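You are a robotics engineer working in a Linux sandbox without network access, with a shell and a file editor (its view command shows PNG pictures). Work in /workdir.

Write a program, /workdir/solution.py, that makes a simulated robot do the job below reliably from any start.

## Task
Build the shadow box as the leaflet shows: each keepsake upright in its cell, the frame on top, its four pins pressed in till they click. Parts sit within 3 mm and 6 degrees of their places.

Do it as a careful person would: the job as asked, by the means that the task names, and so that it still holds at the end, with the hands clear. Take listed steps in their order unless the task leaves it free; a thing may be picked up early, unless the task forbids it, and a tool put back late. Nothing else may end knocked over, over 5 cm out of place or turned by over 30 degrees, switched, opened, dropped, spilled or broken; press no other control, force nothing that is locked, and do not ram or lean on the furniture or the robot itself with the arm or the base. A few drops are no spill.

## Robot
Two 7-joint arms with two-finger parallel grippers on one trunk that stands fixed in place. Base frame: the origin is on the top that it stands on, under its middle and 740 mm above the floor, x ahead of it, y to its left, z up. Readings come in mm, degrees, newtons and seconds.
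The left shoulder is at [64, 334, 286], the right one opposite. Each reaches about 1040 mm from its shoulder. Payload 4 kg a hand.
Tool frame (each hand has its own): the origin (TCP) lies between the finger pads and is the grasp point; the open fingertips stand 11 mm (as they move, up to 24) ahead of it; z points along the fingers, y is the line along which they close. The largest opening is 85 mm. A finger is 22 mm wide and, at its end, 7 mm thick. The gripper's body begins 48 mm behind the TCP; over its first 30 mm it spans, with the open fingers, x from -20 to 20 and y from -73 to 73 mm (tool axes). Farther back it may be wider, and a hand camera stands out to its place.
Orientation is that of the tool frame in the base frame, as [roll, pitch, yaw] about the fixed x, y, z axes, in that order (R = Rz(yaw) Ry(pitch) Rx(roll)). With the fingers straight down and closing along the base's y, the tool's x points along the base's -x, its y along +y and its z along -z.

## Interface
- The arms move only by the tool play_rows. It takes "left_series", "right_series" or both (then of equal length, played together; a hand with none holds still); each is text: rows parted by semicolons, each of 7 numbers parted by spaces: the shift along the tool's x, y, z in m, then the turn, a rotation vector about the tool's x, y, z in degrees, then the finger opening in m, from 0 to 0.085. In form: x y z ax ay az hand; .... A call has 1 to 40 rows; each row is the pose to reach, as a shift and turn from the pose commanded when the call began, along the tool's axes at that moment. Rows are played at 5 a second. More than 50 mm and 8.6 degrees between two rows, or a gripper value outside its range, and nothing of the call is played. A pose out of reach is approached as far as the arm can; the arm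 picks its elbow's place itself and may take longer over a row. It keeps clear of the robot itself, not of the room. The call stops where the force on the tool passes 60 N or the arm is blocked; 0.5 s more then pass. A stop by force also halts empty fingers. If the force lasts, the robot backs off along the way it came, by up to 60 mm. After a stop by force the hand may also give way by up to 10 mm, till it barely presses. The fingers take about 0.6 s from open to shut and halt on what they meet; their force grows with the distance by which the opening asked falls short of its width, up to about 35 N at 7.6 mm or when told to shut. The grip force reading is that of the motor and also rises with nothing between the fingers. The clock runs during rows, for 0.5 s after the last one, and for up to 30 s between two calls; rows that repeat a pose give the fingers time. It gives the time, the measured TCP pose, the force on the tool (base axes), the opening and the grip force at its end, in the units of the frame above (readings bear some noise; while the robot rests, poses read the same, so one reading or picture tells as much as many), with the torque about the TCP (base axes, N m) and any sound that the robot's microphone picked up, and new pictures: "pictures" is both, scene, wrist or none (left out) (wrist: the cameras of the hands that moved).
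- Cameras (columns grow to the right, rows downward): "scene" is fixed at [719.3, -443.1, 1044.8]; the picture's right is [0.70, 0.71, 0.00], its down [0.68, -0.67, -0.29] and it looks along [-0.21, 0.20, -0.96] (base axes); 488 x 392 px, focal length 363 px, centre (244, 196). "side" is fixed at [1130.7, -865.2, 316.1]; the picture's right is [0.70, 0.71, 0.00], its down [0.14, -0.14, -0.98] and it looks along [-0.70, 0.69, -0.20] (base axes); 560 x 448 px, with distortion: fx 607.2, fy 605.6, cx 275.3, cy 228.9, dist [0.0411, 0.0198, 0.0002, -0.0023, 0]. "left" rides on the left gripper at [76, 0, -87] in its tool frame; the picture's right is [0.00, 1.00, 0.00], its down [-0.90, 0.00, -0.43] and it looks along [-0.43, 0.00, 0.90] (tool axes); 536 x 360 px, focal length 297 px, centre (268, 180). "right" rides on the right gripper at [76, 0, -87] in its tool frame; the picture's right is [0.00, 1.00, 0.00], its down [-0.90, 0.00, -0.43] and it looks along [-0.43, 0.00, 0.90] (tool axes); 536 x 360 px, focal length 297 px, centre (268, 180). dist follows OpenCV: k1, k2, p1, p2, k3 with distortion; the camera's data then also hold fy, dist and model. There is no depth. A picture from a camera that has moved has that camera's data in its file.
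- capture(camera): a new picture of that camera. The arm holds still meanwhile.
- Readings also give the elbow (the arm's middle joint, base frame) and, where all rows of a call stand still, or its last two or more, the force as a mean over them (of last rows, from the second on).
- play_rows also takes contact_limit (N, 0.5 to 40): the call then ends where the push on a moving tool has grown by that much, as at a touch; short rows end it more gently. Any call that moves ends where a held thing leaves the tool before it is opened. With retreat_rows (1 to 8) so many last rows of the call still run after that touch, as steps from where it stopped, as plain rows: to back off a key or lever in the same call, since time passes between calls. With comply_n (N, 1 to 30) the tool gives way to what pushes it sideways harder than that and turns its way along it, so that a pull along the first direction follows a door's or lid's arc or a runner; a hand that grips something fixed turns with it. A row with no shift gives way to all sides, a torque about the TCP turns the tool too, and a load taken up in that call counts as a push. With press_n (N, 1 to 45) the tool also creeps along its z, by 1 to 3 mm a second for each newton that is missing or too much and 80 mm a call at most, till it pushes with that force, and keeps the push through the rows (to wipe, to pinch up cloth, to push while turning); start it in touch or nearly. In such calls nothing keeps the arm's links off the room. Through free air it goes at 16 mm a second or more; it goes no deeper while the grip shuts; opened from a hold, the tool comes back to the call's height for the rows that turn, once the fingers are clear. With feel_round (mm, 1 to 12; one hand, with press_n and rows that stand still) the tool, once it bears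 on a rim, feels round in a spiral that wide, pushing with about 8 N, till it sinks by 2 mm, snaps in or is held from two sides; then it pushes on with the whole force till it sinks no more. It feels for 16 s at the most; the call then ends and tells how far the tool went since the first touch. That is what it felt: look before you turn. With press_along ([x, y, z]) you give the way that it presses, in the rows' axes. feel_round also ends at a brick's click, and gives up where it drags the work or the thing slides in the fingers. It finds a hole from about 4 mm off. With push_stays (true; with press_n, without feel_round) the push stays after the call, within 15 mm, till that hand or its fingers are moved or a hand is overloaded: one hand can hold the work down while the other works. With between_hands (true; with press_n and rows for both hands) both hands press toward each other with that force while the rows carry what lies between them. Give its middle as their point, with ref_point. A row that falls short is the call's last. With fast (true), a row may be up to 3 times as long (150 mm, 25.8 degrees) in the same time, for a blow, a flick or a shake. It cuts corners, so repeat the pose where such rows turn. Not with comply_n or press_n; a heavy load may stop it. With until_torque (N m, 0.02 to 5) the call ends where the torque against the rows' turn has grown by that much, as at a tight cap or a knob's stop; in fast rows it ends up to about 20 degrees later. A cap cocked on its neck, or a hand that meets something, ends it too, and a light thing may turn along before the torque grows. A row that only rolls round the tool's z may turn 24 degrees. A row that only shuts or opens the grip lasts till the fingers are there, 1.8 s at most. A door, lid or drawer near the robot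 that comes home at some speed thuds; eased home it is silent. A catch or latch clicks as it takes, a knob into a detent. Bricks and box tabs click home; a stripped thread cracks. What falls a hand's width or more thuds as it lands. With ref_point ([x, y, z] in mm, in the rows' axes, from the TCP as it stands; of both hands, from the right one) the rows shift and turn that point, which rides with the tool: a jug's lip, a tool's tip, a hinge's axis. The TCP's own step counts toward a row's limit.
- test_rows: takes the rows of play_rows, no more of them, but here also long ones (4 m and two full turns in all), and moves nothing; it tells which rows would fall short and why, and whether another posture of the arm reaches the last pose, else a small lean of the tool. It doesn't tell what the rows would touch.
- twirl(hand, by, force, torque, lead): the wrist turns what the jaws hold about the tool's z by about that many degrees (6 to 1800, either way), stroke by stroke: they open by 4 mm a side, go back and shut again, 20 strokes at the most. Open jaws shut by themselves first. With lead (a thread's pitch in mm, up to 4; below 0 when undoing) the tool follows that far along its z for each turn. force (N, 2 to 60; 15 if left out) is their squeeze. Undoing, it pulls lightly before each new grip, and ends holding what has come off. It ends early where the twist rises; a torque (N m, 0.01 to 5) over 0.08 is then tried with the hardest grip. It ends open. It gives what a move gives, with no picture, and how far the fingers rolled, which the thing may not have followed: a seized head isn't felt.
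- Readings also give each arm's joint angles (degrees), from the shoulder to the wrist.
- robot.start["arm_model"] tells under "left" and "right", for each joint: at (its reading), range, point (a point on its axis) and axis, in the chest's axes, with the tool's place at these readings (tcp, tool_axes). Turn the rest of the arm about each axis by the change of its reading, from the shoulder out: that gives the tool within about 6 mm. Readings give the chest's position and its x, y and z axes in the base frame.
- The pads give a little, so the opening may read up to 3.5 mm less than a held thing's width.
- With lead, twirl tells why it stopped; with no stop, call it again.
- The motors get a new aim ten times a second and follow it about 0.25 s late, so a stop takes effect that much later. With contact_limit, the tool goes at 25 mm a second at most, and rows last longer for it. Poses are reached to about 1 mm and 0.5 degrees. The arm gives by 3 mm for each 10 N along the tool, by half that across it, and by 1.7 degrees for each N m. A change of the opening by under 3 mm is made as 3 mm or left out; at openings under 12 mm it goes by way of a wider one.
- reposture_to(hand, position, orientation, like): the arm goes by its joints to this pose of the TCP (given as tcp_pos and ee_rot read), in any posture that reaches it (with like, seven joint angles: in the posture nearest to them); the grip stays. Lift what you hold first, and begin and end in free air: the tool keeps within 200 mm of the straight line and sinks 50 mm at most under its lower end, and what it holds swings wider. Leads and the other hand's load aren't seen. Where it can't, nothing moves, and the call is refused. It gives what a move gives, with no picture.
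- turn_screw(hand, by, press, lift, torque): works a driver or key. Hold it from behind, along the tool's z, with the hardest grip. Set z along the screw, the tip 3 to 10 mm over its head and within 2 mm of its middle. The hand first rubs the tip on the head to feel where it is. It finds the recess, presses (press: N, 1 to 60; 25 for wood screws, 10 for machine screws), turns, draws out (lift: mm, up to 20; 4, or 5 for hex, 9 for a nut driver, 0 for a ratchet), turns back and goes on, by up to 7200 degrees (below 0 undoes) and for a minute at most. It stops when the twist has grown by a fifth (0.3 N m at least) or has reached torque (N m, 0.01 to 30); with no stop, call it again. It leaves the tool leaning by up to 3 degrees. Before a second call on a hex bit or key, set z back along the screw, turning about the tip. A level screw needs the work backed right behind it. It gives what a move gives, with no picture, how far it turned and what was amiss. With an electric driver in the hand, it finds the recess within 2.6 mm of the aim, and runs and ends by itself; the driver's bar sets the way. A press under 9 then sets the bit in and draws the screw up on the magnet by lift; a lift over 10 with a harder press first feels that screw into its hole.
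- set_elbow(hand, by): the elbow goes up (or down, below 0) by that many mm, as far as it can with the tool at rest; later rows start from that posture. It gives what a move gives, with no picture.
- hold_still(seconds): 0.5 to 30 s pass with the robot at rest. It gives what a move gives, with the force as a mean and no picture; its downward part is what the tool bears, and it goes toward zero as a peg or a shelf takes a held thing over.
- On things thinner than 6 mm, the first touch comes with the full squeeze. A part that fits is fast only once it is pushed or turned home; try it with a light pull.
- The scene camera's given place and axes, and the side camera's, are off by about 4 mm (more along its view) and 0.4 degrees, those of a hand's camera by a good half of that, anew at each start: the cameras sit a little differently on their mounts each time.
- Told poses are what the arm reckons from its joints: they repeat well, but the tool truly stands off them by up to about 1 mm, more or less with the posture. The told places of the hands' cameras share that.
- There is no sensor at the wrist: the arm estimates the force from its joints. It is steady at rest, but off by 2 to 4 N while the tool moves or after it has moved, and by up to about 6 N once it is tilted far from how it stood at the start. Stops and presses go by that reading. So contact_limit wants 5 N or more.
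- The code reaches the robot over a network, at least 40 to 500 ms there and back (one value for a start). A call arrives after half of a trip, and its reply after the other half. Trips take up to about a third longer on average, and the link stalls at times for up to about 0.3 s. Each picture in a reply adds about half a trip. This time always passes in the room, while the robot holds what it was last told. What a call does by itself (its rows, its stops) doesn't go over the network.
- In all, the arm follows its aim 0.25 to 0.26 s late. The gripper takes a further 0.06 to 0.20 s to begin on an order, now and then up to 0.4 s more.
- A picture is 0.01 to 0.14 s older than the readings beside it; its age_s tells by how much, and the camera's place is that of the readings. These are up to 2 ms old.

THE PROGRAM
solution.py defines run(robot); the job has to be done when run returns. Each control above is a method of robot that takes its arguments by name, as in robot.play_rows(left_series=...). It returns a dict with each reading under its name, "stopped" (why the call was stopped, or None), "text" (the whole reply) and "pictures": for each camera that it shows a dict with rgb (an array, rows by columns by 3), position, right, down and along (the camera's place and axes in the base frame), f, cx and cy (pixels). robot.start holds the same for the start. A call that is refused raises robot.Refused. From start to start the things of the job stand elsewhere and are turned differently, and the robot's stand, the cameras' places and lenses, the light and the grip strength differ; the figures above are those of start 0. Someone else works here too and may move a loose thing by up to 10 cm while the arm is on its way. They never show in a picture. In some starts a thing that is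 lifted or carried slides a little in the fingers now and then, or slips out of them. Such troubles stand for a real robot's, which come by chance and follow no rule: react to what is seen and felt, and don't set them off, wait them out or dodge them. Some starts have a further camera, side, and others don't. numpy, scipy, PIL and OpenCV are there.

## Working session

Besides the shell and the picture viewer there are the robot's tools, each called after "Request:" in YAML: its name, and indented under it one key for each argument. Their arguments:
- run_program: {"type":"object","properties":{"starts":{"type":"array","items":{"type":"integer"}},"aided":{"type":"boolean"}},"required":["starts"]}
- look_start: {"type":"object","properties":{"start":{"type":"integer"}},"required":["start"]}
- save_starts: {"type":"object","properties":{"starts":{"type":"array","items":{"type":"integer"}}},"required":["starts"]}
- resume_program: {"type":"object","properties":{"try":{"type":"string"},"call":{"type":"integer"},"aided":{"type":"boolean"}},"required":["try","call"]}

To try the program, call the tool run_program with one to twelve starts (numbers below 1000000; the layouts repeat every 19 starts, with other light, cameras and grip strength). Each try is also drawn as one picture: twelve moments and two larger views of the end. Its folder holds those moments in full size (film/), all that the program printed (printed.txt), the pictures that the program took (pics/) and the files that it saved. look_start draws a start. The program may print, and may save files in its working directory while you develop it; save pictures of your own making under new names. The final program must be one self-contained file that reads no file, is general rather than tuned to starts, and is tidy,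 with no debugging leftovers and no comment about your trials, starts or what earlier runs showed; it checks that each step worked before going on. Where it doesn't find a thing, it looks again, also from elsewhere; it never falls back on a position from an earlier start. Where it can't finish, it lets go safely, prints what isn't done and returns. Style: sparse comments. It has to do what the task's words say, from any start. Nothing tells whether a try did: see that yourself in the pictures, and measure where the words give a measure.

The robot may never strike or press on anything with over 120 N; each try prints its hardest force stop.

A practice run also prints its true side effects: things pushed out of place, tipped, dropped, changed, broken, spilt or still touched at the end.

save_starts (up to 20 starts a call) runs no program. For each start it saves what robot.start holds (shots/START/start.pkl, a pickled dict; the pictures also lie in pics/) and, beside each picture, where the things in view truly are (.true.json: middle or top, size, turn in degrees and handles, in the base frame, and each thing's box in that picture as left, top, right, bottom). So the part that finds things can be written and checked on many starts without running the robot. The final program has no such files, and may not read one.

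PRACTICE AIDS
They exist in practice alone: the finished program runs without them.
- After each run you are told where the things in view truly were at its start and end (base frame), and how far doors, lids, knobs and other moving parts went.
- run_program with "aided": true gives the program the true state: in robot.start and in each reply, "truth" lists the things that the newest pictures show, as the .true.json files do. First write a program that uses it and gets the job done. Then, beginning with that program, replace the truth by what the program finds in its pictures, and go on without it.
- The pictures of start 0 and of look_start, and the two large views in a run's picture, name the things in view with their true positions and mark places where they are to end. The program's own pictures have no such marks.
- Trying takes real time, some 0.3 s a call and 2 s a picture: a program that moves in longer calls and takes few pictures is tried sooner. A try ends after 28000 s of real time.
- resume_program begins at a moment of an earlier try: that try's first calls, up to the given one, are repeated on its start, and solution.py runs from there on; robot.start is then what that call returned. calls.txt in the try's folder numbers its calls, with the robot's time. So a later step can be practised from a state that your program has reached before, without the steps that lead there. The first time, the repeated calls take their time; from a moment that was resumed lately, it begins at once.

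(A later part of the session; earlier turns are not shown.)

View /workdir/v/a.png

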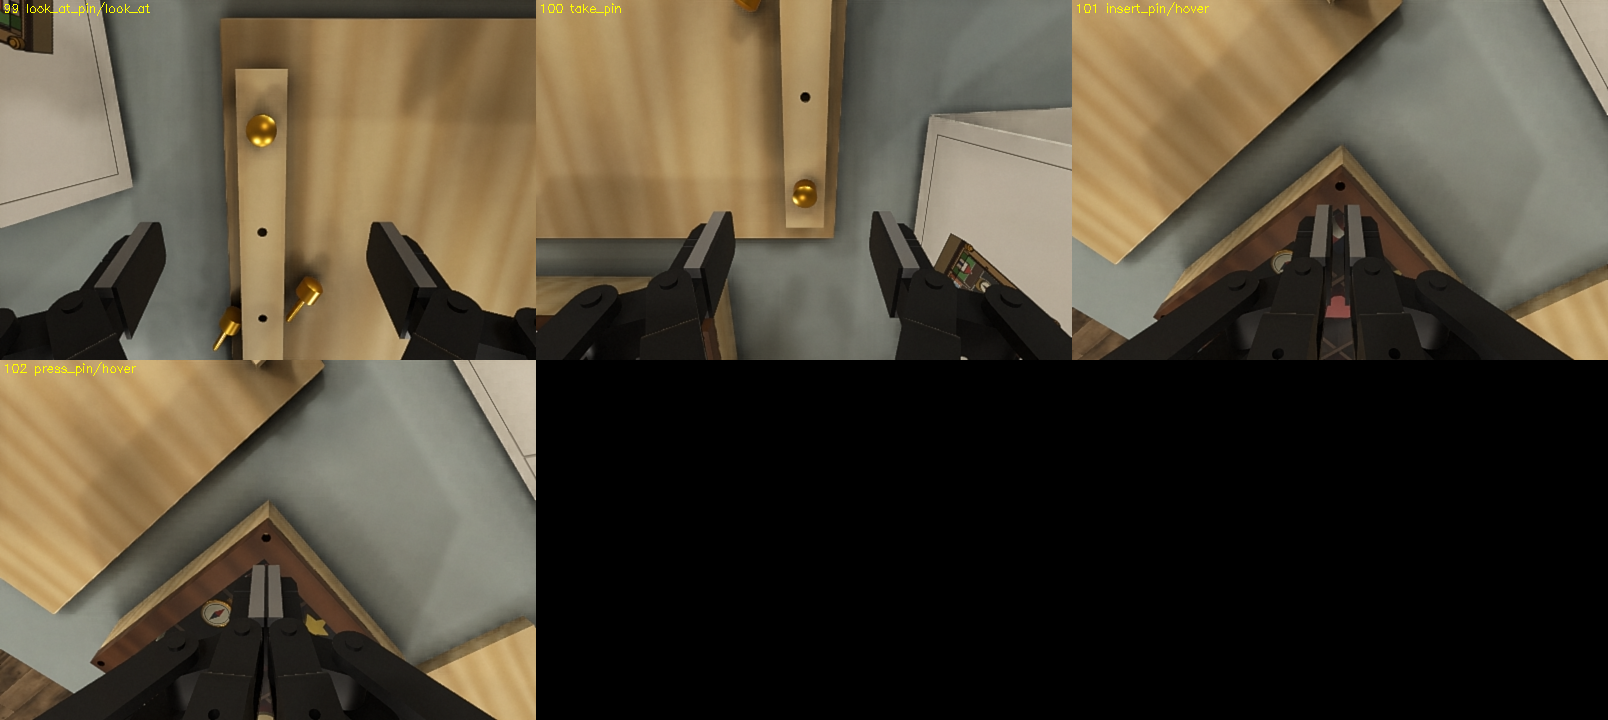

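```bash
cd /workdir && wc -l src/*.py && grep -n "def " src/f_job.py && cat ed.py
```

```text
   122 src/a_geometry.py
   238 src/b_arm.py
   263 src/c_vision.py
   486 src/d_parts.py
   324 src/e_bench.py
   735 src/f_job.py
  2168 total
7:    def __init__(self, robot):
12:    def steps(self):
22:    def begin(self):
30:    def survey(self):
39:    def find_dividers(self, length):
52:    def find_stray(self, k, standing, anywhere):
54:        def strays(views, box):
59:        def places():
80:    def take_standing(self, part, T, grasp):
91:    def make_room(self, T, pinch):
112:    def take_flat(self, part, T, grasp, standing):
138:    def take_divider(self, k, grasp):
156:    def fit_divider(self, k):
171:    def square_up(self, held, wall):
187:    def lower_divider(self, slot, held, side):
189:        def tool(across, height, roll=0, along=0):
192:        def caught():
197:        def short_by():
222:    def best_of(self, fits):
224:        def score(fit):
233:    def locate(self, tile):
255:    def takes(self, tile, T):
261:    def setting(self, arm, grasp, cell):
266:    def ways_to_cell(self, tile, cell, T):
273:    def afloat(self, T, view):
278:    def see_tile(self, tile, T):
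295:    def take_tile(self, tile, T, ways):
309:    def wedged(self, T):
315:    def plate_grasp(self, T):
320:    def wriggle(self, hold):
322:        def pull():
337:    def work_loose(self, tile, T):
378:    def bring_near(self, tile, cell, T):
389:        def ways(T):
399:    def set_tile(self, tile, cell, grasp):
401:        def tool(place, opening=grasp.width):
422:    def inspect(self, tile, cell):
432:    def fit_tile(self, tile, cell):
433:        def seated(T):
453:    def find_frame(self):
466:    def take_frame(self):
482:    def fit_frame(self):
510:    def footing(self, point):
514:    def pin_views(self):
523:    def find_pin(self):
545:    def look_at_pin(self, fit):
551:    def ways_with_pin(self, fit):
558:        def takes(arms, grasps):
574:    def awkward(self, T):
580:    def layouts(self):
587:    def take_pin(self, fit, view):
604:    def see_hole(self, k, view):
613:    def insert_pin(self, held, end):
625:    def feel_for_hole(self, goal, held):
627:        def sinks(T):
648:    def sink_pin(self, touching):
650:        def depth():
663:    def press_pin(self, k):
691:    def fit_pin(self):
709:def succeeds(robot, name, task):
719:def work(job, steps):
733:def run(robot):
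def sub(path, old, new, n=1):
    path='/workdir/src/'+{'a':'a_geometry.py','b':'b_arm.py','c':'c_vision.py','d':'d_parts.py','e':'e_bench.py','f':'f_job.py'}[path]
    s=open(path).read()
    assert s.count(old)>=1, (path, old)
    assert n==0 or s.count(old)==1, ('many', old)
    open(path,'w').write(s.replace(old,new))
```

```bash
cd /workdir && cat src/b_arm.py
```

```text
# ---------------------------------------------------------------- arms

WRIST = 309.5
HAND = np.array([[70, 0, -100, 34], [-30, 0, -100, 26], [0, 0, -80, 40], [0, 0, -140, 45], [0, 0, -220, 46], [0, 0, -WRIST, 56]])
GUARD = np.vstack([HAND, [[0, 30, -40, 45], [0, -30, -40, 45], [0, 0, -100, 55], [0, 0, -220, 55]]])
LUG = [(-54, y, -83) for y in (-24, -12, 0, 12, 24)]
PARKED = {"left": shift(330, 230, 380) @ pointing(180), "right": shift(230, -680, 350) @ pointing(110)}
READY = {"left": shift(330, -80, 330) @ pointing(120), "right": shift(330, -180, 330) @ pointing(180, 20)}
ALOFT = 190.


class Chain:
    """Kinematics of one arm, from the model that the robot gives at the start."""

    def __init__(self, start, side):
        model = start["arm_model"][side]
        chest = pose(start["chest position"], np.array(start["chest axes"]).T)
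        self.zero = np.array(model["at"])
        self.low, self.high = np.array(model["range"]).T
        self.points = apply(chest, model["point"])
        self.axes = unit(np.array(model["axis"]) @ chest[:3, :3].T)
        self.tool = chest @ pose(model["tcp"], np.array(model["tool_axes"]).T)

    def forward(self, q):
        turns = Rotation.from_rotvec(self.axes * np.radians(q - self.zero)[:, None]).as_matrix()
        T, points, axes = np.eye(4), [], []
        for point, axis, R in zip(self.points, self.axes, turns):
            points.append(apply(T, point))
            axes.append(T[:3, :3] @ axis)
            T = T @ pose(point - R @ point, R)
        return T @ self.tool, np.array(points), np.array(axes)

    def bearing(self, T):
        wrist = apply(T, (0, 0, -WRIST)) - self.points[0]
        return np.degrees(np.arctan2(wrist[1], wrist[0]))

    def inverse(self, T, swivel=0.):
        """Joint angles with the elbow up and the third joint at swivel, or None."""
        if not 240 < norm(apply(T, (0, 0, -WRIST)) - self.points[1]) < 734:
            return None
        q = np.array([self.bearing(T) * self.axes[0, 2], 30, swivel, 90, 0, 60, 0])
        q[6] = between(self.forward(q)[0], T)[5]
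        free = [0, 1, 3, 4, 5, 6]
        for _ in range(40):
            here, points, axes = self.forward(q)
            error = np.r_[(T - here)[:3, 3] / 300, Rotation.from_matrix((T @ inv(here))[:3, :3]).as_rotvec()]
            if np.abs(error).max() < 2e-3:
                return wrap(q)
            J = np.c_[np.cross(axes, here[:3, 3] - points) / 300, axes].T[:, free]
            d = np.linalg.solve(J.T @ J + 1e-4 * np.eye(6), J.T @ error)
            q[free] += np.degrees(d) * min(1, 0.5 / np.abs(d).max())
        return None

    def strain(self, T):
        """0 for an easy pose, more near a joint's end or a singular wrist, inf out of reach."""
        q = self.inverse(T)
        if q is None or not (14 < q[3] < 141 and 2 < q[5] < 112 and abs(q[4]) < 110 and abs(q[6]) < 168):
            return np.inf
        return (max(0, q[3] - 130) + max(0, 35 - q[3]) / 2 + max(0, 20 - q[5])
                + max(0, abs(q[6]) - 150) / 2 + max(0, abs(q[4]) - 45) / 5) / 10


class Arm:
    def __init__(self, robot, side):
        self.robot, self.side = robot, side
        self.chain = Chain(robot.start, side)
        self.read(robot.start)
        self.aim = self.at
        self.opening, self.bulky = min(85., self.width), False
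        self.mount = inv(self.at) @ camera_pose(robot.start["pictures"][side])
        self.correction = np.eye(4)
        self.gain = np.ones(3, np.float32)

    def read(self, reply):
        side = self.side
        self.reply = reply
        axes = Rotation.from_euler("xyz", reply[side + "_ee_rot"], degrees=True).as_matrix()
        self.at = pose(reply[side + "_tcp_pos"], axes)
        self.width = reply[side + "_grip_width"]
        self.force = np.array(reply[side + "_force"])
        self.moment = np.array(reply[side + "_moment"])
        self.q = np.array(reply[side + "_joint angles"])
        self.elbow = np.array(reply[side + "_elbow"])

    def rows(self, way):
        return {self.side + "_series": "; ".join(
            " ".join(f"{v:.6f}" for v in [*between(self.aim, T) / [1e3, 1e3, 1e3, 1, 1, 1], opening / 1e3])
            for T, opening in way)}

    def play(self, poses, opening=None, **options):
        """One row for each pose. True if the last one was reached."""
        self.opening = self.opening if opening is None else float(np.clip(opening, 0, 85))
        alarms = 0
        while poses:
            part, poses = poses[:40], poses[40:]
            self.read(self.robot.play_rows(**self.rows([(T, self.opening) for T in part]), **options))
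            stopped = self.reply["stopped"] or ""
            row = int((re.findall(r"row (\d+)", stopped) or [len(part)])[0])
            if "left the tool" in stopped:
                self.aim, alarms = self.at, alarms + 1
                if not self.holds() or alarms > 3:
                    raise Setback("it slipped out of the fingers")
                poses = self.line(part[row - 1]) + part[row:] + poses
            elif "on the row's line" in stopped:
                A, B = ([self.aim] + part)[row - 1:row + 1]
                way = between(A, B)
                self.aim = A @ step(way * (between(A, self.at)[:3] @ way[:3]) / max(way[:3] @ way[:3], 1e-3))
                return False
            elif stopped or "out of reach" in self.reply["text"]:
                self.aim = self.at
                return False
            else:
                self.aim = part[-1]
        return True

    def holds(self):
        return self.width > self.opening + 0.55

    def bumped(self):
        stopped = self.reply["stopped"]
        return bool(stopped) and "robot's body" not in stopped

    def line(self, goal, start=None, stride=30., swing=7.):
        start = self.aim if start is None else start
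        d = between(start, goal)
        n = max(1, int(np.ceil(max(norm(d[:3]) / stride, norm(d[3:]) / swing))))
        return [start @ step(d * k / n) for k in range(1, n + 1)]

    def move(self, goal, opening=None, stride=30., **options):
        return self.play(self.line(goal, stride=stride), opening, **options)

    def through(self, goals, stride, swing, **options):
        way = []
        for goal in goals:
            way += self.line(goal, way[-1] if way else None, stride, swing)
        return self.play(way, **options)

    def grip(self, opening):
        self.play([self.aim] * 3, opening)
        return self.width

    def grip_gently(self, width):
        """The fingers come to rest on a brittle thing before they squeeze, as their impact could crack it."""
        return [self.grip(width + more) for more in (2.9, -0.2, -3.4)][-1]

    def route(self, goal, height, start=None, q=None):
        """Up, across and down, turning the way that keeps the last joint in its range.

        A bulky load is kept level; otherwise the wrist takes the shortest way.
        """
        start, q = (self.aim, self.q) if start is None else (start, q)
        A, B = (at_height(T, max(height, T[2, 3])) for T in (start, goal))
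        target = self.chain.inverse(goal)
        yaws = [yaw_of(T @ DOWN) for T in (A, B)]
        leans = [between(pointing(yaw), T) if self.bulky else between(np.eye(4), T @ inv(pointing(yaw)))
                 for T, yaw in zip((A, B), yaws)]
        spin = wrap(yaws[1] - yaws[0])
        if target is not None and abs(target[6]) < 170:
            sense = self.chain.axes[0, 2]
            expected = sense * (target[[0, 4, 6]].sum() - q[[0, 4, 6]].sum() + 0.7 * q[2])
            spin += 360 * round((expected - spin) / 360)
        n = int(np.ceil(max(1, norm((B - A)[:3, 3]) / 38, (abs(spin) + norm((leans[1] - leans[0])[3:])) / 8)))
        across = []
        for t in np.arange(1, n + 1) / n:
            lean, upright = turn(*(leans[0] * (1 - t) + leans[1] * t)[3:]), pointing(yaws[0] + spin * t)
            across.append(shift(*(A * (1 - t) + B * t)[:3, 3]) @ (upright @ lean if self.bulky else lean @ upright))
        up = self.line(A, start) if A[2, 3] > start[2, 3] + 1 else []
        return up + across + (self.line(goal, B) if B[2, 3] > goal[2, 3] + 1 else [])

    def rise(self, z, stride=30.):
        """Straight up or, where that is out of reach, slanting homeward."""
        if self.aim[2, 3] < z - 1 and not self.move(at_height(self.aim, z), stride=stride) and not self.bumped():
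            home = (READY[self.side] - self.aim)[:3, 3]
            self.move(shift(*(home * (z - self.aim[2, 3]) / home[2])) @ self.aim, stride=stride)
        return self.aim[2, 3] > z - 3

    def lift_elbow(self):
        shoulder = self.chain.points[1]
        axis = unit(apply(self.at, (0, 0, -WRIST)) - shoulder)
        out = self.elbow - shoulder - axis * (axis @ (self.elbow - shoulder))
        if norm(out) * norm(axis[:2]) - out[2] > 22:
            log('  elbow', self.side, self.q)
            self.read(self.robot.set_elbow(hand=self.side, by=300))

    def travel(self, goal, height=0., opening=None, exactly=True):
        """By rows where they get there, else by the joints, high over the bench.

        The rows go in stages, as the elbow sinks while the hand turns.
        """
        def arrives(way):
            for first in range(0, len(way), 12):
                stage = self.line(way[first], stride=40, swing=8.3) + way[first + 1:first + 12]
                reached = self.play(stage, opening)
                if self.bumped() or norm(between(self.aim, stage[-1])) > 20:
                    return False
                self.lift_elbow()
            return reached or not exactly or self.move(goal)

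        there = arrives(self.route(goal, height))
        if not there and not self.bumped() and self.rise(ALOFT):
            log('  by the joints', self.side, self.q)
            high = at_height(goal, max(goal[2, 3], ALOFT))
            vias = (shift(*(t * (READY[self.side] - high)[:3, 3])) @ high for t in (0, 0.3, 0.6, 1))
            self.reposture(next((T for T in vias if self.chain.strain(T) < np.inf), READY[self.side]))
            there = arrives(self.route(goal, max(height, goal[2, 3] + 20)))
        if not there:
            raise Setback(self.reply["stopped"] or f"the {self.side} hand did not get where it was sent")
        self.aim = self.aim @ step(0.25 * between(self.aim, self.at))

    def detour(self, goals, height, opening):
        """Asks the robot about the way to these poses: 0 if it is free, 2 if it takes another posture, else inf."""
        way, start, q = [], self.aim, self.q
        for goal in goals:
            way += self.route(goal, height, start, q)[-2::-4][::-1] + [goal]
            start, q = goal, self.chain.inverse(goal)
        text = self.robot.test_rows(**self.rows([(T, opening) for T in way[:40]]))["text"]
        log('  test_rows', text[:200]) if "every row is in reach" not in text else None
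        if "every row is in reach" in text:
            return 0
        return 2 if "another posture" in text and "would meet" not in text else np.inf

    def reposture(self, goal):
        q = self.chain.inverse(goal)
        angles = Rotation.from_matrix(goal[:3, :3]).as_euler("xyz", degrees=True)
        self.read(self.robot.reposture_to(hand=self.side, position=goal[:3, 3].tolist(),
                                          orientation=angles.tolist(), like=q.tolist()))
        self.aim = self.at if self.reply["stopped"] else goal

    def look(self):
        picture = self.robot.capture(camera=self.side)["pictures"][self.side]
        return View(picture, self)

    def camera_on(self, point, distance, axes, row=130):
        """Tool pose with these axes that shows the point in the given row of the picture."""
        seen = apply(self.mount, unit(np.array([0, (row - 180) / 297, 1])) * distance)
        return shift(*(np.asarray(point) - apply(axes, seen))) @ axes
```

```bash
cd /workdir && sed -n 450,735p src/f_job.py
```

```text
    # ---- frame

    def find_frame(self):
        for view in self.scan((3, 2, 0, 4)):
            fit = FRAME.spot(view, BENCH, (27, 49, 15))
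            log('frame', info(fit.pose), fit.score)
            if fit.score > 0.4:
                self.use(self.right)
                view = self.look_at(fit.pose[:3, 3], 265, lean=15, row=140)
                fit = FRAME.near(view, FRAME.match(view, fit.pose, [4, 4, 3, 2, 2, 3]).pose)
                log('frame', info(fit.pose), fit.score)
                if fit.score > 0.4:
                    return view, fit.pose
        raise Setback("it is not to be seen")

    def take_frame(self):
        """Takes the frame by one rail; tells the grasp and the frame's seat in the case's axes."""
        view, T = self.find_frame()
        arm, options = self.right, []
        for grasp, a in product(FRAME.grasps, (0, 180)):
            goals = [T @ grasp.pose, self.case @ flat(0, 0, 12, a) @ grasp.pose]
            cost = grasp.cost + sum(self.effort(arm, goal) for goal in goals) + self.clash(goals[0], 27)
            options.append((cost + norm(between(*goals)[3:]) / 90, arm, grasp, goals))
        grasp, goals = self.choose(options)
        arm.travel(raised(goals[0], 25), self.carry, 85)
        close = arm.look()
        if Fit(FRAME, [close], T, [1, 1, .5, .2, .2, .5]).share < 0.5:
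            raise Setback("it is no longer where it was")
        self.take(Fit(FRAME, [close, view], T, [2, 2, 1, .5, .5, 2]).pose @ grasp.pose, grasp.width, 11, bulky=True)
        return grasp, inv(self.case) @ goals[1] @ inv(grasp.pose)

    def fit_frame(self):
        """Tilted a little, one corner of the lip finds its corner of the case first."""
        grasp, seat = self.take_frame()
        arm = self.working
        rail, ahead = np.round(grasp.pose[:2, 3] / 90), np.round(grasp.pose[:2, 0])
        held = self.hover(seat @ shift(*(35 * ahead - 24 * rail), 20), inv(grasp.pose), FRAME)
        x, y = rail + ahead
        corner = shift(86 * x, 74 * y, -15)
        stops = [self.case @ seat @ shift(x * toward, y * toward, height) @ corner @ turn(-y * tilt, x * tilt) @ inv(held @ corner)
                 for toward, height, tilt in ((-2.5, 14, 1.5), (-2.5, 6, 1.5), (-2.5, 1.2, 1.5), (1.5, 1.2, 1.5), (0.5, 0.5, 0), (0, -0.5, 0))]
        arm.through(stops[:2], 6, 2)
        arm.through(stops[2:], 0.8, 0.4)
        st(arm, 'down')
        self.release(grasp.width + 11)
        for distance, lean in ((250, 15), (290, 28), (270, 0)):
            view = self.look_at(self.case[:3, 3], distance, lean=lean, row=140)
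            fit = FRAME.near(view, FRAME.spot(view, around(self.case, 240), [RIM + 12]).pose)
            heights = apply(fit.pose, lifted(HOLES, 0))[:, 2]
            log('  frame on', between(self.case, fit.pose), fit.score, heights)
            if fit.score > 0.75:
                break
        if fit.score < 0.4 or heights.max() > RIM + 13.3 or heights.min() < RIM + 9:
            raise Setback("it does not sit in the case")
        self.top, self.height, self.case = FRAME, heights.mean(), levelled(fit.pose, RIM)
        self.carry = 120.

    # ---- pins

    def footing(self, point):
        """The height of what a pin's head lies on; beside the board it could not lie so near the edge."""
        return max(self.level(point), BOARD_TOP * covers(Box(self.board, 128, 145), point))

    def pin_views(self):
        """Views, each with the score that earns a close look. The glass comes last, as brass keepsakes show through it."""
        for view in self.scan((0, 1, 4, 5, 2, 3)):
            view.hide(apply(self.case, prism(rectangle(200, 176), -RIM, 25)))
            yield view, 0.4
        yield from product(list(self.views.values()), [0.15])
        self.use(self.right)
        yield self.look_at_case(200), 0.4

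    def find_pin(self):
        """A loose pin as seen from close by, and that view."""
        views = self.pin_views()
        while True:
            while not self.loose:
                view, least = next(views, (None, 0))
                if view is None:
                    self.false = []
                    raise Setback("no loose pin is to be seen")
                found = pins_in(view, BENCH, self.footing, least)
                self.loose = [fit for fit in found if all(apart(fit.pose, T) > 12 for T in self.false)]
                log('pins', [(f.stance, *f.pose[:3, 3].round().tolist(), round(heading_of(f.pose)), round(float(f.score), 2)) for f in self.loose])
            easy = (fit for fit in self.loose if any(way[0] < 13 for way in self.ways_with_pin(fit)))
            fit = next(easy, self.loose[0])
            self.loose.remove(fit)
            self.false.append(fit.pose)
            self.choose(self.ways_with_pin(fit))
            close, view = self.look_at_pin(fit)
            if close:
                self.false.pop()
                return close, view

    def look_at_pin(self, fit):
        view = self.look_at(apply(fit.pose, (0, 0, 2)), 130, lean=10)
        found = pins_in(view, around(fit.pose, 30), self.footing, 0.7 if fit.pose[2, 3] > RIM else 0.55)
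        log('  close', [(f.stance, *f.pose[:3, 3].round(1).tolist(), round(heading_of(f.pose)), round(float(f.score), 2)) for f in found])
        return min(found, key=lambda f: apart(f.pose, fit.pose), default=None), view

    def ways_with_pin(self, fit):
        """Grasps that bring the pin to a free hole, or that lay it out for such a grasp."""
        T, both = fit.pose, (self.right, self.left)
        others = [Box(levelled(other.pose, other.pose[2, 3] + 12), 10, 10) for other in self.loose if apart(other.pose, T) > 8]
        holes = [self.case @ flat(*HOLES[k], 22, a) for k in range(4) if k not in self.pinned for a in range(0, 360, 10)]
        holes = [((max(P[1, 3] for P in holes) - hole[1, 3]) / 60, hole) for hole in holes]

        def takes(arms, grasps):
            costs = [grasp.cost + 3 * self.clash(T @ grasp.pose, grasp.width + 4, others) for grasp in grasps]
            for arm in arms:
                ways = ((costs[k] + (arm is self.left) + self.effort(arm, T @ grasps[k].pose), arm, grasps[k])
                        for k in np.argsort(costs))
                yield from islice((way for way in ways if way[0] < np.inf), 60)

        if fit.stance == "standing":
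            return self.transfers(T, takes(both, grasps_round(shift(z=-1.1), (0, -10, -20, 10))), holes, self.awkward)
        if fit.stance == "upended":
            toppling = [(cost, raised(P, 2) @ shift(z=5.5) @ turn(y=-50) @ shift(z=-5.5)) for cost, P in self.layouts()]
            return self.transfers(T, takes(both, grasps_round(upended((0, 0, 6.5)), (20, -20))), toppling)
        yaws = [wrap(yaw_of(P) - heading_of(T), 90) for P in (self.board, self.case)]
        return (self.transfers(T, takes(both[:1], grasps_to_insert()), holes, self.awkward)
                + self.transfers(T, takes(both, grasps_to_shift(yaws)), self.layouts()))

    def awkward(self, T):
        """0 where the hand's camera faces the case's middle and the lug under the hand is well clear of the frame."""
        facing = apply(T, (0, 0, 20)) - apply(T, (76, 0, -87))
        lug = max(self.level(p) + 8 - p[2] for p in apply(T, LUG))
        return (1 - unit(facing[:2]) @ unit((self.case - T)[:2, 3])) / 2 + max(0, lug) / 4

    def layouts(self):
        """Costs and poses of a pin laid on the board for the right hand."""
        spots = [apply(self.board, (x, y, 6.5)) for x, y in product((20, 60), (-40, 0, 40))]
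        spot = max(spots, key=lambda p: min([60] + [norm(p - fit.pose[:3, 3]) for fit in self.loose]) + p[0] / 10)
        grasp = grasps_to_insert()[0].pose
        return [(4 + 6 * self.laid + self.effort(self.right, P @ grasp), P) for P in (lying(spot, a) for a in range(0, 360, 30))]

    def take_pin(self, fit, view):
        """Tells the pin's pose in the hand and where it is to go."""
        grasp, goals = self.choose(self.ways_with_pin(fit))
        arm, pin, T = self.working, fit.part, fit.pose
        arm.travel(raised(goals[0], 30), self.carry, 60)
        close = arm.look()
        self.mask(close, T[:3, 3], behind=False)
        if close.colours(apply(T, np.vstack(pin.bodies)))[1].mean() > 0.5:
            slack = [.5, 2, 2, 5, 3, .1] if fit.stance == "lying" else [2, 2, .5, .1, .1, .1]
            T = Fit(pin, [view, close] if view.arm is arm else [close], T, slack, (6, 3, 2, 2)).pose
            log('  two views', between(fit.pose, T), pin.overlap(close, brass_in(close), T))
            if pin.overlap(close, brass_in(close), T) < 0.4:
                raise Setback("it is no longer where it was")
        resting = lying(apply(T, (0, 0, 5.5)), heading_of(T)) if fit.stance == "lying" else at_height(T, fit.pose[2, 3])
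        gripped = self.take(resting @ grasp.pose, grasp.width, 5, squeeze=grasp.width - 4, least=9)
        return inv(gripped) @ T, goals[1] @ inv(grasp.pose)

    def see_hole(self, k, view):
        hole = at_height(self.case, self.height) @ shift(*HOLES[k])
        fit = Fit(HOLE, [view], hole, [2, 2, .01, .01, .01, .01], (6, 3, 2))
        log('  hole', between(hole, fit.pose)[:2], fit.share, fit.count)
        if fit.share < 0.7 or fit.count < 6.5 or apart(fit.pose, hole) > 3:
            return False
        self.case = shift(*(fit.pose - hole)[:2, 3]) @ self.case
        return True

    def insert_pin(self, held, end):
        arm, end = self.working, inv(self.case) @ end
        k = norm(HOLES - end[:2, 3], axis=1).argmin()
        square = turn(z=-np.degrees(np.arctan2(held[1, 0], held[1, 1])))
        held, touching = held @ square, flat(*HOLES[k], self.height - RIM + 19, yaw_of(end)) @ square
        for _ in range(3):
            held = self.hover(raised(touching, 14), held, LYING, partial(self.see_hole, k))
            if self.feel_for_hole(self.case @ touching @ inv(held), held):
                self.pinned.append(k)
                return self.release(22)
        raise Setback("it does not go into its hole")

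    def feel_for_hole(self, goal, held):
        """One camera leaves the tip's distance in doubt; where the tip misses, the height of the touch settles it."""
        def sinks(T):
            arm.move(raised(T, 5), stride=4)
            arm.move(raised(T, -6), stride=1.2, contact_limit=7)
            st(arm, 'peck %.1f' % (T[2, 3] - arm.at[2, 3]))
            return arm.at[2, 3] < T[2, 3] - 4.5

        arm = self.working
        sight = apply(goal @ held, (0, 0, -19)) - apply(goal, arm.mount[:3, 3])
        x, y = unit(sight[:2])
        for along, across in ((0, 0), (0, 0), (2.2, 0), (-2.2, 0), (0, 2.2), (0, -2.2), (4.4, 0), (-4.4, 0)):
            T = shift(x * along - y * across, y * along + x * across) @ goal
            if sinks(T):
                return self.sink_pin(T) > 6.5
            early = arm.at[2, 3] + 0.7 - goal[2, 3]
            if abs(early) > 6:
                raise Setback("it does not sit in the fingers as it should")
            if along == across == 0:
                goal = shift(*sight * early / sight[2]) @ goal
            arm.move(raised(arm.aim, 5), stride=3)
        return False

    def sink_pin(self, touching):
        """Pushes the pin in so far that it stands by itself, stirring it off a ledge in the hole. Tells its depth."""
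        def depth():
            return touching[2, 3] - arm.at[2, 3]

        arm = self.working
        arm.move(raised(touching, -13), stride=1.5, contact_limit=12)
        st(arm, 'in %.1f' % depth())
        for radius in (1, 2, 2):
            if depth() < 10:
                pushed = raised(touching, -min(depth() + 4, 13))
                arm.play([shift(x, y) @ pushed for x, y in disc(radius, sides=10)] + [pushed] * 2)
                st(arm, 'stirred %.1f' % depth())
        return depth()

    def press_pin(self, k):
        """Shut fingers press the head down, harder step by step, till it clicks. They stir a pin that hangs on an edge."""
        arm = self.working
        ways = [shift(*HOLES[k], self.height - RIM + 12) @ pointing(yaw) @ shift(z=-fingertip(0)) for yaw in range(0, 360, 20)]
        home = min(ways, key=lambda T: self.effort(arm, self.case @ T) + 2 * self.awkward(self.case @ T)
                   + norm(between(arm.aim, self.case @ T)[3:]) / 200)
        arm.rise(120)
        arm.grip(0)
        self.hover(raised(home, 36))
        home = self.case @ home
        arm.move(raised(home, 16), stride=6)
        left = 0.
        for depth in (-4, *range(-4, 33, 3)):
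            drift = np.clip((arm.at - home)[:2, 3] - arm.force[:2] / 5, -2, 2)
            goal = shift(*-drift) @ at_height(arm.aim, home[2, 3] - depth)
            stirring = [shift(x, y) @ goal for x, y in disc(3, sides=12) if left > 6]
            arm.play(arm.line(goal, stride=2) + stirring + [goal] * 2)
            left, clicked = arm.at[2, 3] - home[2, 3], "snap" in arm.reply["text"]
            st(arm, 'pressed %.1f' % left)
            if clicked or (left < 0.5 and depth > 7) or arm.force[2] > 48 or arm.reply["stopped"]:
                break
        arm.move(raised(home, 30), stride=4)
        if left < -4 and not clicked:
            self.pinned.remove(k)
            raise Setback("it is not in its hole")
        if left >= 0.5 and not clicked:
            raise Setback("it does not click")

    def fit_pin(self):
        for _ in range(4):
            if len(self.pinned) > self.pressed:
                self.press_pin(self.pinned[-1])
                self.pressed, self.laid = self.pressed + 1, 0
                return
            fit, view = self.find_pin()
            held, end = self.take_pin(fit, view)
            if tilt_of(end) < 45:
                self.insert_pin(held, end)
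            else:
                self.lay(end @ inv(held))
                self.laid += 1
                fit.stance, fit.pose = "lying", lying(apply(end, (0, 0, 5.5)), heading_of(end))
                self.loose.insert(0, fit)
        raise Setback("it cannot be brought to a hole")


def succeeds(robot, name, task):
    try:
        task()
        return True
    except (Setback, robot.Refused, ValueError, cv2.error) as setback:
        print(f"{name}: {setback}")
        log('SETBACK', name, setback, '' if isinstance(setback, Setback) else 'BUG ' + traceback.format_exc())
        return False


def work(job, steps):
    robot, failures = job.robot, 0
    while steps and failures < 8:
        log('STEP', steps[0][0], job.working.reply['time'])
        if succeeds(robot, *steps[0]):
            steps, failures, job.failed, job.planned, job.false = steps[1:], 0, [], [], []
            checkpoint(job, len(steps))
        else:
            failures += 1
            succeeds(robot, "clearing the hand", job.recover)
    succeeds(robot, "raising the hand", job.rest)
    print("Not done: " + ", ".join(name for name, _ in steps) if steps else "The shadow box is built.")


def run(robot):
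    job = Job(robot)
    work(job, job.steps())
```

```bash
cd /workdir && sed -n 1,150p src/d_parts.py; grep -n "^class \|^def " src/d_parts.py
```

```text
# ---------------------------------------------------------------- the kit

RIM = 36.
FLOOR = 6.
HOLES = rectangle(186, 162)
GROOVE_X, GROOVE_Y = 29.5, 25.5
LONG, SHORT, RACK_TOP = 181, 157, 30.
SLOTS = [(LONG, shift(0, y)) for y in (GROOVE_Y, -GROOVE_Y)] + [(SHORT, shift(x) @ turn(z=90)) for x in (GROOVE_X, -GROOVE_X)]
PASSING = shift(540, -71, 229) @ turn(-38)
BENCH = (40, 960, -460, 160)
WALL = 32.
BOARD_TOP, BAR_TOP = 8., 31.
CELLS = [shift(x, y, FLOOR + 2.5 - RIM) for y in (51, 0, -51) for x in (-59, 0, 59)]
SHADE = np.float32([0.33, 0.31, 0.275])
Grasp = namedtuple("Grasp", "pose width cost")


class Part:
    """The tone falls across the outline, going outward; blocks hide what lies behind them.

    Between the fingers, the pose may be off by about give, or as far as one of the slides.
    """
    contrast, blocks, give, slides = 14., [], None, []

    def edge(self, deep, inner, outer):
        return self.tone(inner) - self.tone(outer)

    def in_hand(self, view, held):
        def centred(fit):
            return abs((inv(view.tool) @ fit.pose @ inv(held))[1, 3]) < 4

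        fit = Fit(self, [view], view.tool @ held, self.give)
        if not centred(fit):
            fit = Fit(self, [view], view.tool @ held, np.divide(self.give, 4), (3, 2, 2))
        for slide in self.slides if fit.share < 0.75 else ():
            other = Fit(self, [view], view.tool @ slide @ held, self.give)
            fit = other if other.count > 1.15 * fit.count and centred(other) else fit
        return fit


class Painted(Part):
    contrast, colour, probes, glare = 10., None, [], (0, 25, 55)

    def tone(self, rgb):
        return 60 * alike(rgb, self.colour, 1.3)

    def edge(self, deep, inner, outer):
        return norm(inner - outer, axis=-1) * np.minimum(1, 1.5 * alike(deep, self.colour, 1.5))

    def likeness(self, views, T):
        """How well the part's colours lie where this pose puts them, with or without glare on them."""
        scores = []
        for view, (paint, points) in product(views, self.probes):
            colours, seen = view.colours(apply(T, points))
            if seen.mean() > 0.3:
                scores.append(alike(colours[seen], np.minimum(np.add.outer(self.glare, [paint]), 255), 1.5).mean(1))
        return np.mean(scores, 0).max() if scores else 0.


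class Case(Part):
    """Origin in the middle of the rim's top."""
    rim = np.vstack([edges_of(rectangle(198, 174), 0, 4, 1, 3), edges_of(rectangle(174, 150), 0, 4, -1, 3)])
    holes = np.vstack([edges_of(disc(2.25, x, y, 12), 0, 9, -1) for x, y in HOLES])
    colour, floor = (198, 163, 110), (160, 133, 93)

    def outline(self, eye, reach):
        rim = self.rim[~facing(self.rim, eye) | (eye[2] > 1e3)]
        return np.vstack([rim, self.holes]) if reach < 4 else rim

    def tone(self, rgb):
        return rgb @ np.float32([1, 0, -0.35])

    def balance(self, views, T):
        """Factors on red, green and blue that give the rim its true colour."""
        points = apply(T, edges_of(rectangle(189, 165), 0, 4, 1, 12)[:, :3])
        colours = np.vstack([colours[seen] for colours, seen in (view.colours(points) for view in views)])
        return np.float32(self.colour / np.median(colours, 0))


class Divider(Part):
    """Origin in the middle of the top edge; shows is how much of its height can be seen."""

    def __init__(self, length, shows=26.):
        self.length = length
        self.bodies = [np.vstack([prism(rectangle(length, 3), -shows, -2.5), lifted(rectangle(length - 5, 3), 0)])]

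    def outline(self, eye, reach):
        return silhouette(self.bodies[0], eye, 4)

    def tone(self, rgb):
        return -np.minimum(rgb[..., 1], 120)

    def in_hand(self, view, held):
        """Its sides give the line that it lies in, the end of the dark run along that line its place."""
        slack, s = [.1, .7, .1, .1, .05, .4], np.arange(-30, 30, 0.25)
        line = Fit(self, [view], view.tool @ held, slack).pose
        green = sample(view.rgb[..., 1], view.project(apply(line, np.c_[s + self.length / 2, 0 * s, 0 * s - 2.5]))[None])[0]
        dark = np.median(green[:30])
        light = green[np.argmax(green > dark + 25):][:12].max()
        end = s[np.argmax(green > (dark + light) / 2)] if light > dark + 45 else 0
        return Fit(self, [view], line @ shift(end), slack, (2, 2))


class Stray(Part):
    """A divider outside its rack, on edge or on its side. Origin in the middle of the uppermost face."""
    contrast = 10.

    def __init__(self, length, on_edge):
        self.length, self.on_edge = length, on_edge
        self.body = Divider(length, 25.5).bodies[0] if on_edge else prism(rectangle(length - 0.8, 25.2), -2.5, 0)
        self.levels = (26, 37, 48, 60) if on_edge else (3, 9, 15, 23, 31, 39)
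        face = lifted(area_grid((-70, 71, -8, 9), 4).reshape(-1, 2), 0)
        self.face = apply(shift(z=-13) @ turn(90), face) if on_edge else face

    def tone(self, rgb):
        """Its wood is redder than the case's, in light and in shade."""
        return np.clip(400 * (rgb @ np.float32([1, -1.55, 0.55])) / (rgb[..., 0] + rgb[..., 1] + 10) - 12, 0, 40)

    def edge(self, deep, inner, outer):
        return norm(inner - outer, axis=-1) * np.clip((self.tone(deep) - self.tone(outer) / 2) / 12, 0, 1)

    def outline(self, eye, reach):
        edges = silhouette(self.body, eye, 1.5)
        ends = np.abs(edges[:, 3]) < 0.7
        return np.vstack([edges[ends], edges[~ends][::4]])

    def match(self, views, guess):
        """Level, unless a slope along its length suits the pictures clearly better."""
        level, sloped = (Fit(self, views, guess, [6, 6, z, .1, slope, 4], (6, 4, 3, 2, 2)) for z, slope in ((2, .1), (4, 2)))
        fit = sloped if sloped.count > 1.1 * level.count else level
        tones = np.concatenate([self.tone(colours[seen]) for colours, seen in (v.colours(apply(fit.pose, self.face)) for v in views)])
        fit.score = min(fit.share, fit.count / 80 / len(views)) * tones.sum() / 40 / max(len(tones), 30) * (tilt_of(fit.pose) < 35)
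        fit.part = self
        return fit

    def upright(self, views, T):
        """Its pose as a Divider. A long one has its notches in the top edge, a short one in the bottom edge."""
        def notched(T):
            x = GROOVE_X if self.length == LONG else GROOVE_Y
            marks = [(a * x + b, 0, -z) for a, b, z in product((1, -1), range(-4, 5), (2, 4, 6, 8))]
            return sum(view.colours(apply(T, marks))[0].std(0).sum() for view in views)

        ways = [T @ turn(z=a) @ shift(0, 13, -1.5) @ turn(-90) for a in (0, 180)]
        return T if self.on_edge else (max if self.length == LONG else min)(ways, key=notched)

    def pinches(self):
        """Grips by the edges, pressed a little onto what it lies on, that leave its middle free."""
        return [Grasp(turn(90) @ shift(x, -13, -3.8) @ pointing(yaw) @ shift(z=-fingertip(26)), 26, abs(x) / 20)
20:class Part:
43:class Painted(Part):
62:class Case(Part):
82:class Divider(Part):
106:class Stray(Part):
154:def strays_in(views, box, length):
162:class Rack(Part):
170:def standing_dividers(view, box):
192:class Tile(Painted):
255:class Compass(Tile):
259:class Spool(Tile):
278:def fouling(cell, tool, opening):
286:def entry(cell, toward, height, tilt):
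294:class Board(Part):
303:class Frame(Painted):
337:class Hole(Painted):
345:def lathed(*rings):
349:class Pin(Part):
378:def heading_of(pin):
382:def lying(point, heading):
387:def upended(point):
391:def pin_grasp(pin, place, lean, width, cost):
397:def grasps_round(pin, leans):
401:def grasps_to_insert():
406:def grasps_to_shift(yaws):
418:def on_leaflet(point):
422:def brass_in(view):
427:def pins_in(view, box, level, least):
452:def star_point(k):
```

```bash
cd /workdir && sed -n 335,452p src/d_parts.py; cat t47.py t48.py
```

```text
class Hole(Painted):
    """One of the frame's holes."""
    colour = Frame.colour

    def outline(self, eye, reach):
        return edges_of(disc(2.65), 0, 9, -1)


def lathed(*rings):
    return np.vstack([lifted(disc(radius, sides=20), z) for radius, z in rings])


class Pin(Part):
    """Origin under the middle of the head, z toward its dome. Of a standing pin only the head shows."""
    contrast, give = 5., [.7, .4, .5, 1, 2, .1]
    slides = [shift(0.8 * s, 0, 18 + 0.6 * s) @ turn(y=a) @ shift(z=-18) for s, a in product((0, -4, 4), (0, -12, 12))]
    head = lathed((6.5, 0), (6.5, 9.5), (5.2, 11), (2.5, 12))
    shaft = lathed((1.9, 0), (1.9, -16), (1.3, -18), (0.5, -19))

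    def __init__(self, standing):
        self.standing = standing
        self.bodies = [self.head] if standing else [self.head, self.shaft]

    def outline(self, eye, reach):
        head = silhouette(self.head, eye, 1.5)
        if self.standing:
            return head
        return np.vstack([beside(head, self.shaft, eye), beside(silhouette(self.shaft, eye, 0.8), self.head, eye)])

    def tone(self, rgb):
        return np.minimum(0.55 * rgb[..., 1] - rgb[..., 2], 18)

    def overlap(self, view, brass, T):
        """How well the pin at this pose covers the brass that shows round it."""
        drawn, near = np.zeros((2, *brass.shape), np.uint8)
        for body in self.bodies:
            cv2.fillConvexPoly(drawn, np.int32(16 * cv2.convexHull(np.float32(view.project(apply(T, body))))), 1, shift=4)
        cv2.fillConvexPoly(near, view.hull(T[:3, 3] + prism(disc(20), -6, 6)), 1)
        return (drawn & brass).sum() / max(((drawn & view.free) | (near & brass)).sum(), 1)


def heading_of(pin):
    return np.degrees(np.arctan2(-pin[1, 2], -pin[0, 2]))


def lying(point, heading):
    """Pose of a pin with the middle of its head at the point and its tip toward the heading; x is up."""
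    return flat(*point, heading) @ turn(y=-90) @ shift(z=-5.5)


def upended(point):
    return shift(*point) @ turn(180) @ shift(z=-5.5)


def pin_grasp(pin, place, lean, width, cost):
    """The fingertips just over a place on the ground, where the pin has this pose."""
    tips = raised(place, 0.4 + 8 * abs(np.sin(np.radians(lean))))
    return Grasp(inv(pin) @ tips @ pointing(0, lean) @ shift(z=-fingertip(width)), width, cost)


def grasps_round(pin, leans):
    return [pin_grasp(pin, turn(z=yaw), lean, 13, abs(lean) / 15) for yaw, lean in product(range(0, 360, 30), leans)]


def grasps_to_insert():
    """Of a lying pin, leaning toward its tip."""
    return [pin_grasp(lying((0, 0, 6.5), 0), shift(along), -22, 13, abs(along) / 3) for along in (0, -2, 2, 4)]


def grasps_to_shift(yaws):
    """Of a lying pin, at these yaws to it and square to it. A pin taken askew turns as the fingers shut."""
    pin, grasps = lying((0, 0, 6.5), 0), []
    for yaw, quarter in product([0, 25, -25, *yaws], range(0, 360, 90)):
        span = apply(turn(z=-yaw - quarter) @ pin, np.vstack(LYING.bodies))[:, 1]
        width, askew = np.ptp(span), min(3, abs(wrap(yaw, 90)) / 8)
        for aside, lean in product((0, 3, -3, 6, -6) + (8, -8) * int(width < 24), range(-30, 31, 10)):
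            place = turn(z=yaw + quarter) @ shift(aside, span.min() + width / 2)
            grasps.append(pin_grasp(pin, place, lean, width, (width - 13) / 6 + askew + abs(aside) / 4 + abs(lean) / 10))
    return grasps


def on_leaflet(point):
    return point[0] > 330 and point[1] > 70


def brass_in(view):
    brass = np.uint8(LYING.tone(view.rgb * view.gain) > 6)
    return cv2.morphologyEx(brass, cv2.MORPH_CLOSE, np.ones((3, 3))) & view.free


def pins_in(view, box, level, least):
    """Fits in the box that score at least so much, the best first; level gives the height of what is under a point."""
    brass = brass_in(view)
    depth = cv2.distanceTransform(brass, cv2.DIST_L2, 5)
    blobs, count = label(brass)
    found = []
    for row, column in maximum_position(cv2.GaussianBlur(depth, (0, 0), 1.5), blobs, range(1, count + 1)):
        uv = np.array([column, row])
        low, high = view.point_at(uv, level(view.point_at(uv, 12)) + 6.5), view.point_at(uv, BAR_TOP + 6)
        radius = depth[row, column] * apply(inv(view.pose), low)[2] / view.f
        if not (2.8 < radius < 11 and box[0] < low[0] < box[1] and box[2] < low[1] < box[3]) or on_leaflet(low):
            continue
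        guess = max((lying(low, heading) for heading in range(0, 360, 15)), key=lambda T: LYING.overlap(view, brass, T))
        ways, fits = [("lying", LYING, guess), ("upended", LYING, upended(low))], []
        if abs(level(high) - BAR_TOP) < 1:
            ways.append(("standing", STANDING, shift(*high[:2], BAR_TOP)))
        for stance, pin, T in ways:
            fit = Fit(pin, [view], T, [.3, 3, 3, 10, 1, .1] if stance == "lying" else [3, 3, .3, .1, .1, .1], (4, 3, 2, 2))
            fit.stance, fit.part = stance, pin
            fit.score = pin.overlap(view, brass, fit.pose) - 0.06 * (stance == "upended")
            fits.append(fit)
        found.append(max(fits, key=lambda f: f.score))
    return sorted((fit for fit in found if fit.score > least), key=lambda f: -f.score)


def star_point(k):
from lib import *
import re
data=[]
for d in sorted(sum((glob.glob(f'runs/{r}_*') for r in ('085','090','093','131')),[])):
    L=open(d+'/log.txt').read().split('\n'); vs=None; last=''
    for i,l in enumerate(L):
        if not l.startswith('    #'): continue
        if 'insert_pin/hover' in l and 'take_pin' in last and 'in hand' in L[i+1]:
            vs=vs or load(d[5:]); v=vs[int(l.split()[0][1:])]
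            delta=[float(x) for x in re.findall(r'-?\d+\.?\d*',L[i+1])]
            tilt=tilt_of(v.tool@DOWN)
            gs=grasps_to_insert() if tilt>45 else grasps_round(shift(z=-1.1),(0,-10,-20,10))[:4]
            def err(g):
                P=v.tool@inv(g.pose); return tilt_of(P)+abs(P[2,3]-81)
            g=min(gs,key=err); held=inv(g.pose)
            held=held@turn(z=-np.degrees(np.arctan2(held[1,0],held[1,1])))
            data.append((d[5:8]+'_'+d.split('start')[1]+l.split()[0],v.d,held,round(tilt),delta,err(g)))
        last=l
pickle.dump(data,open('pinhand.pkl','wb'))
print(len(data)); print(sorted(round(x[5],1) for x in data)[::10])
import collections; print(collections.Counter(x[3] for x in data))
for x in data:
    if abs(x[4][4])>7 or abs(x[4][0])>1.8: print(x[0],x[3],x[4][:8])
from lib import *
data=pickle.load(open('pinhand.pkl','rb'))
ims=[]
for name,d,held,tilt,delta,e in data:
    if abs(delta[4])>7:
        v=mkview(d); T=v.tool@held
        f0=Fit(LYING,[v],T,LYING.give); f1=LYING.in_hand(v,held)
        c=v.project(apply(T,(0,0,-3))).astype(int); crop=(c[0]-28,c[1]-32,c[0]+28,c[1]+32)
        b=brass_in(v)
        print(name,tilt,*['| %s sh %.2f n %.0f ov %.2f'%(between(T,f.pose)[[0,1,2,4]].round(1),f.share,f.count,LYING.overlap(v,b,f.pose)) for f in (f0,f1)])
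        v.name=name; ims.append(np.vstack([show(v,[],2,crop=crop),show(v,[f0],2,mask=True,crop=crop),show(v,[f1],2,crop=crop)]))
mont(ims,'v/a.png',10)
```

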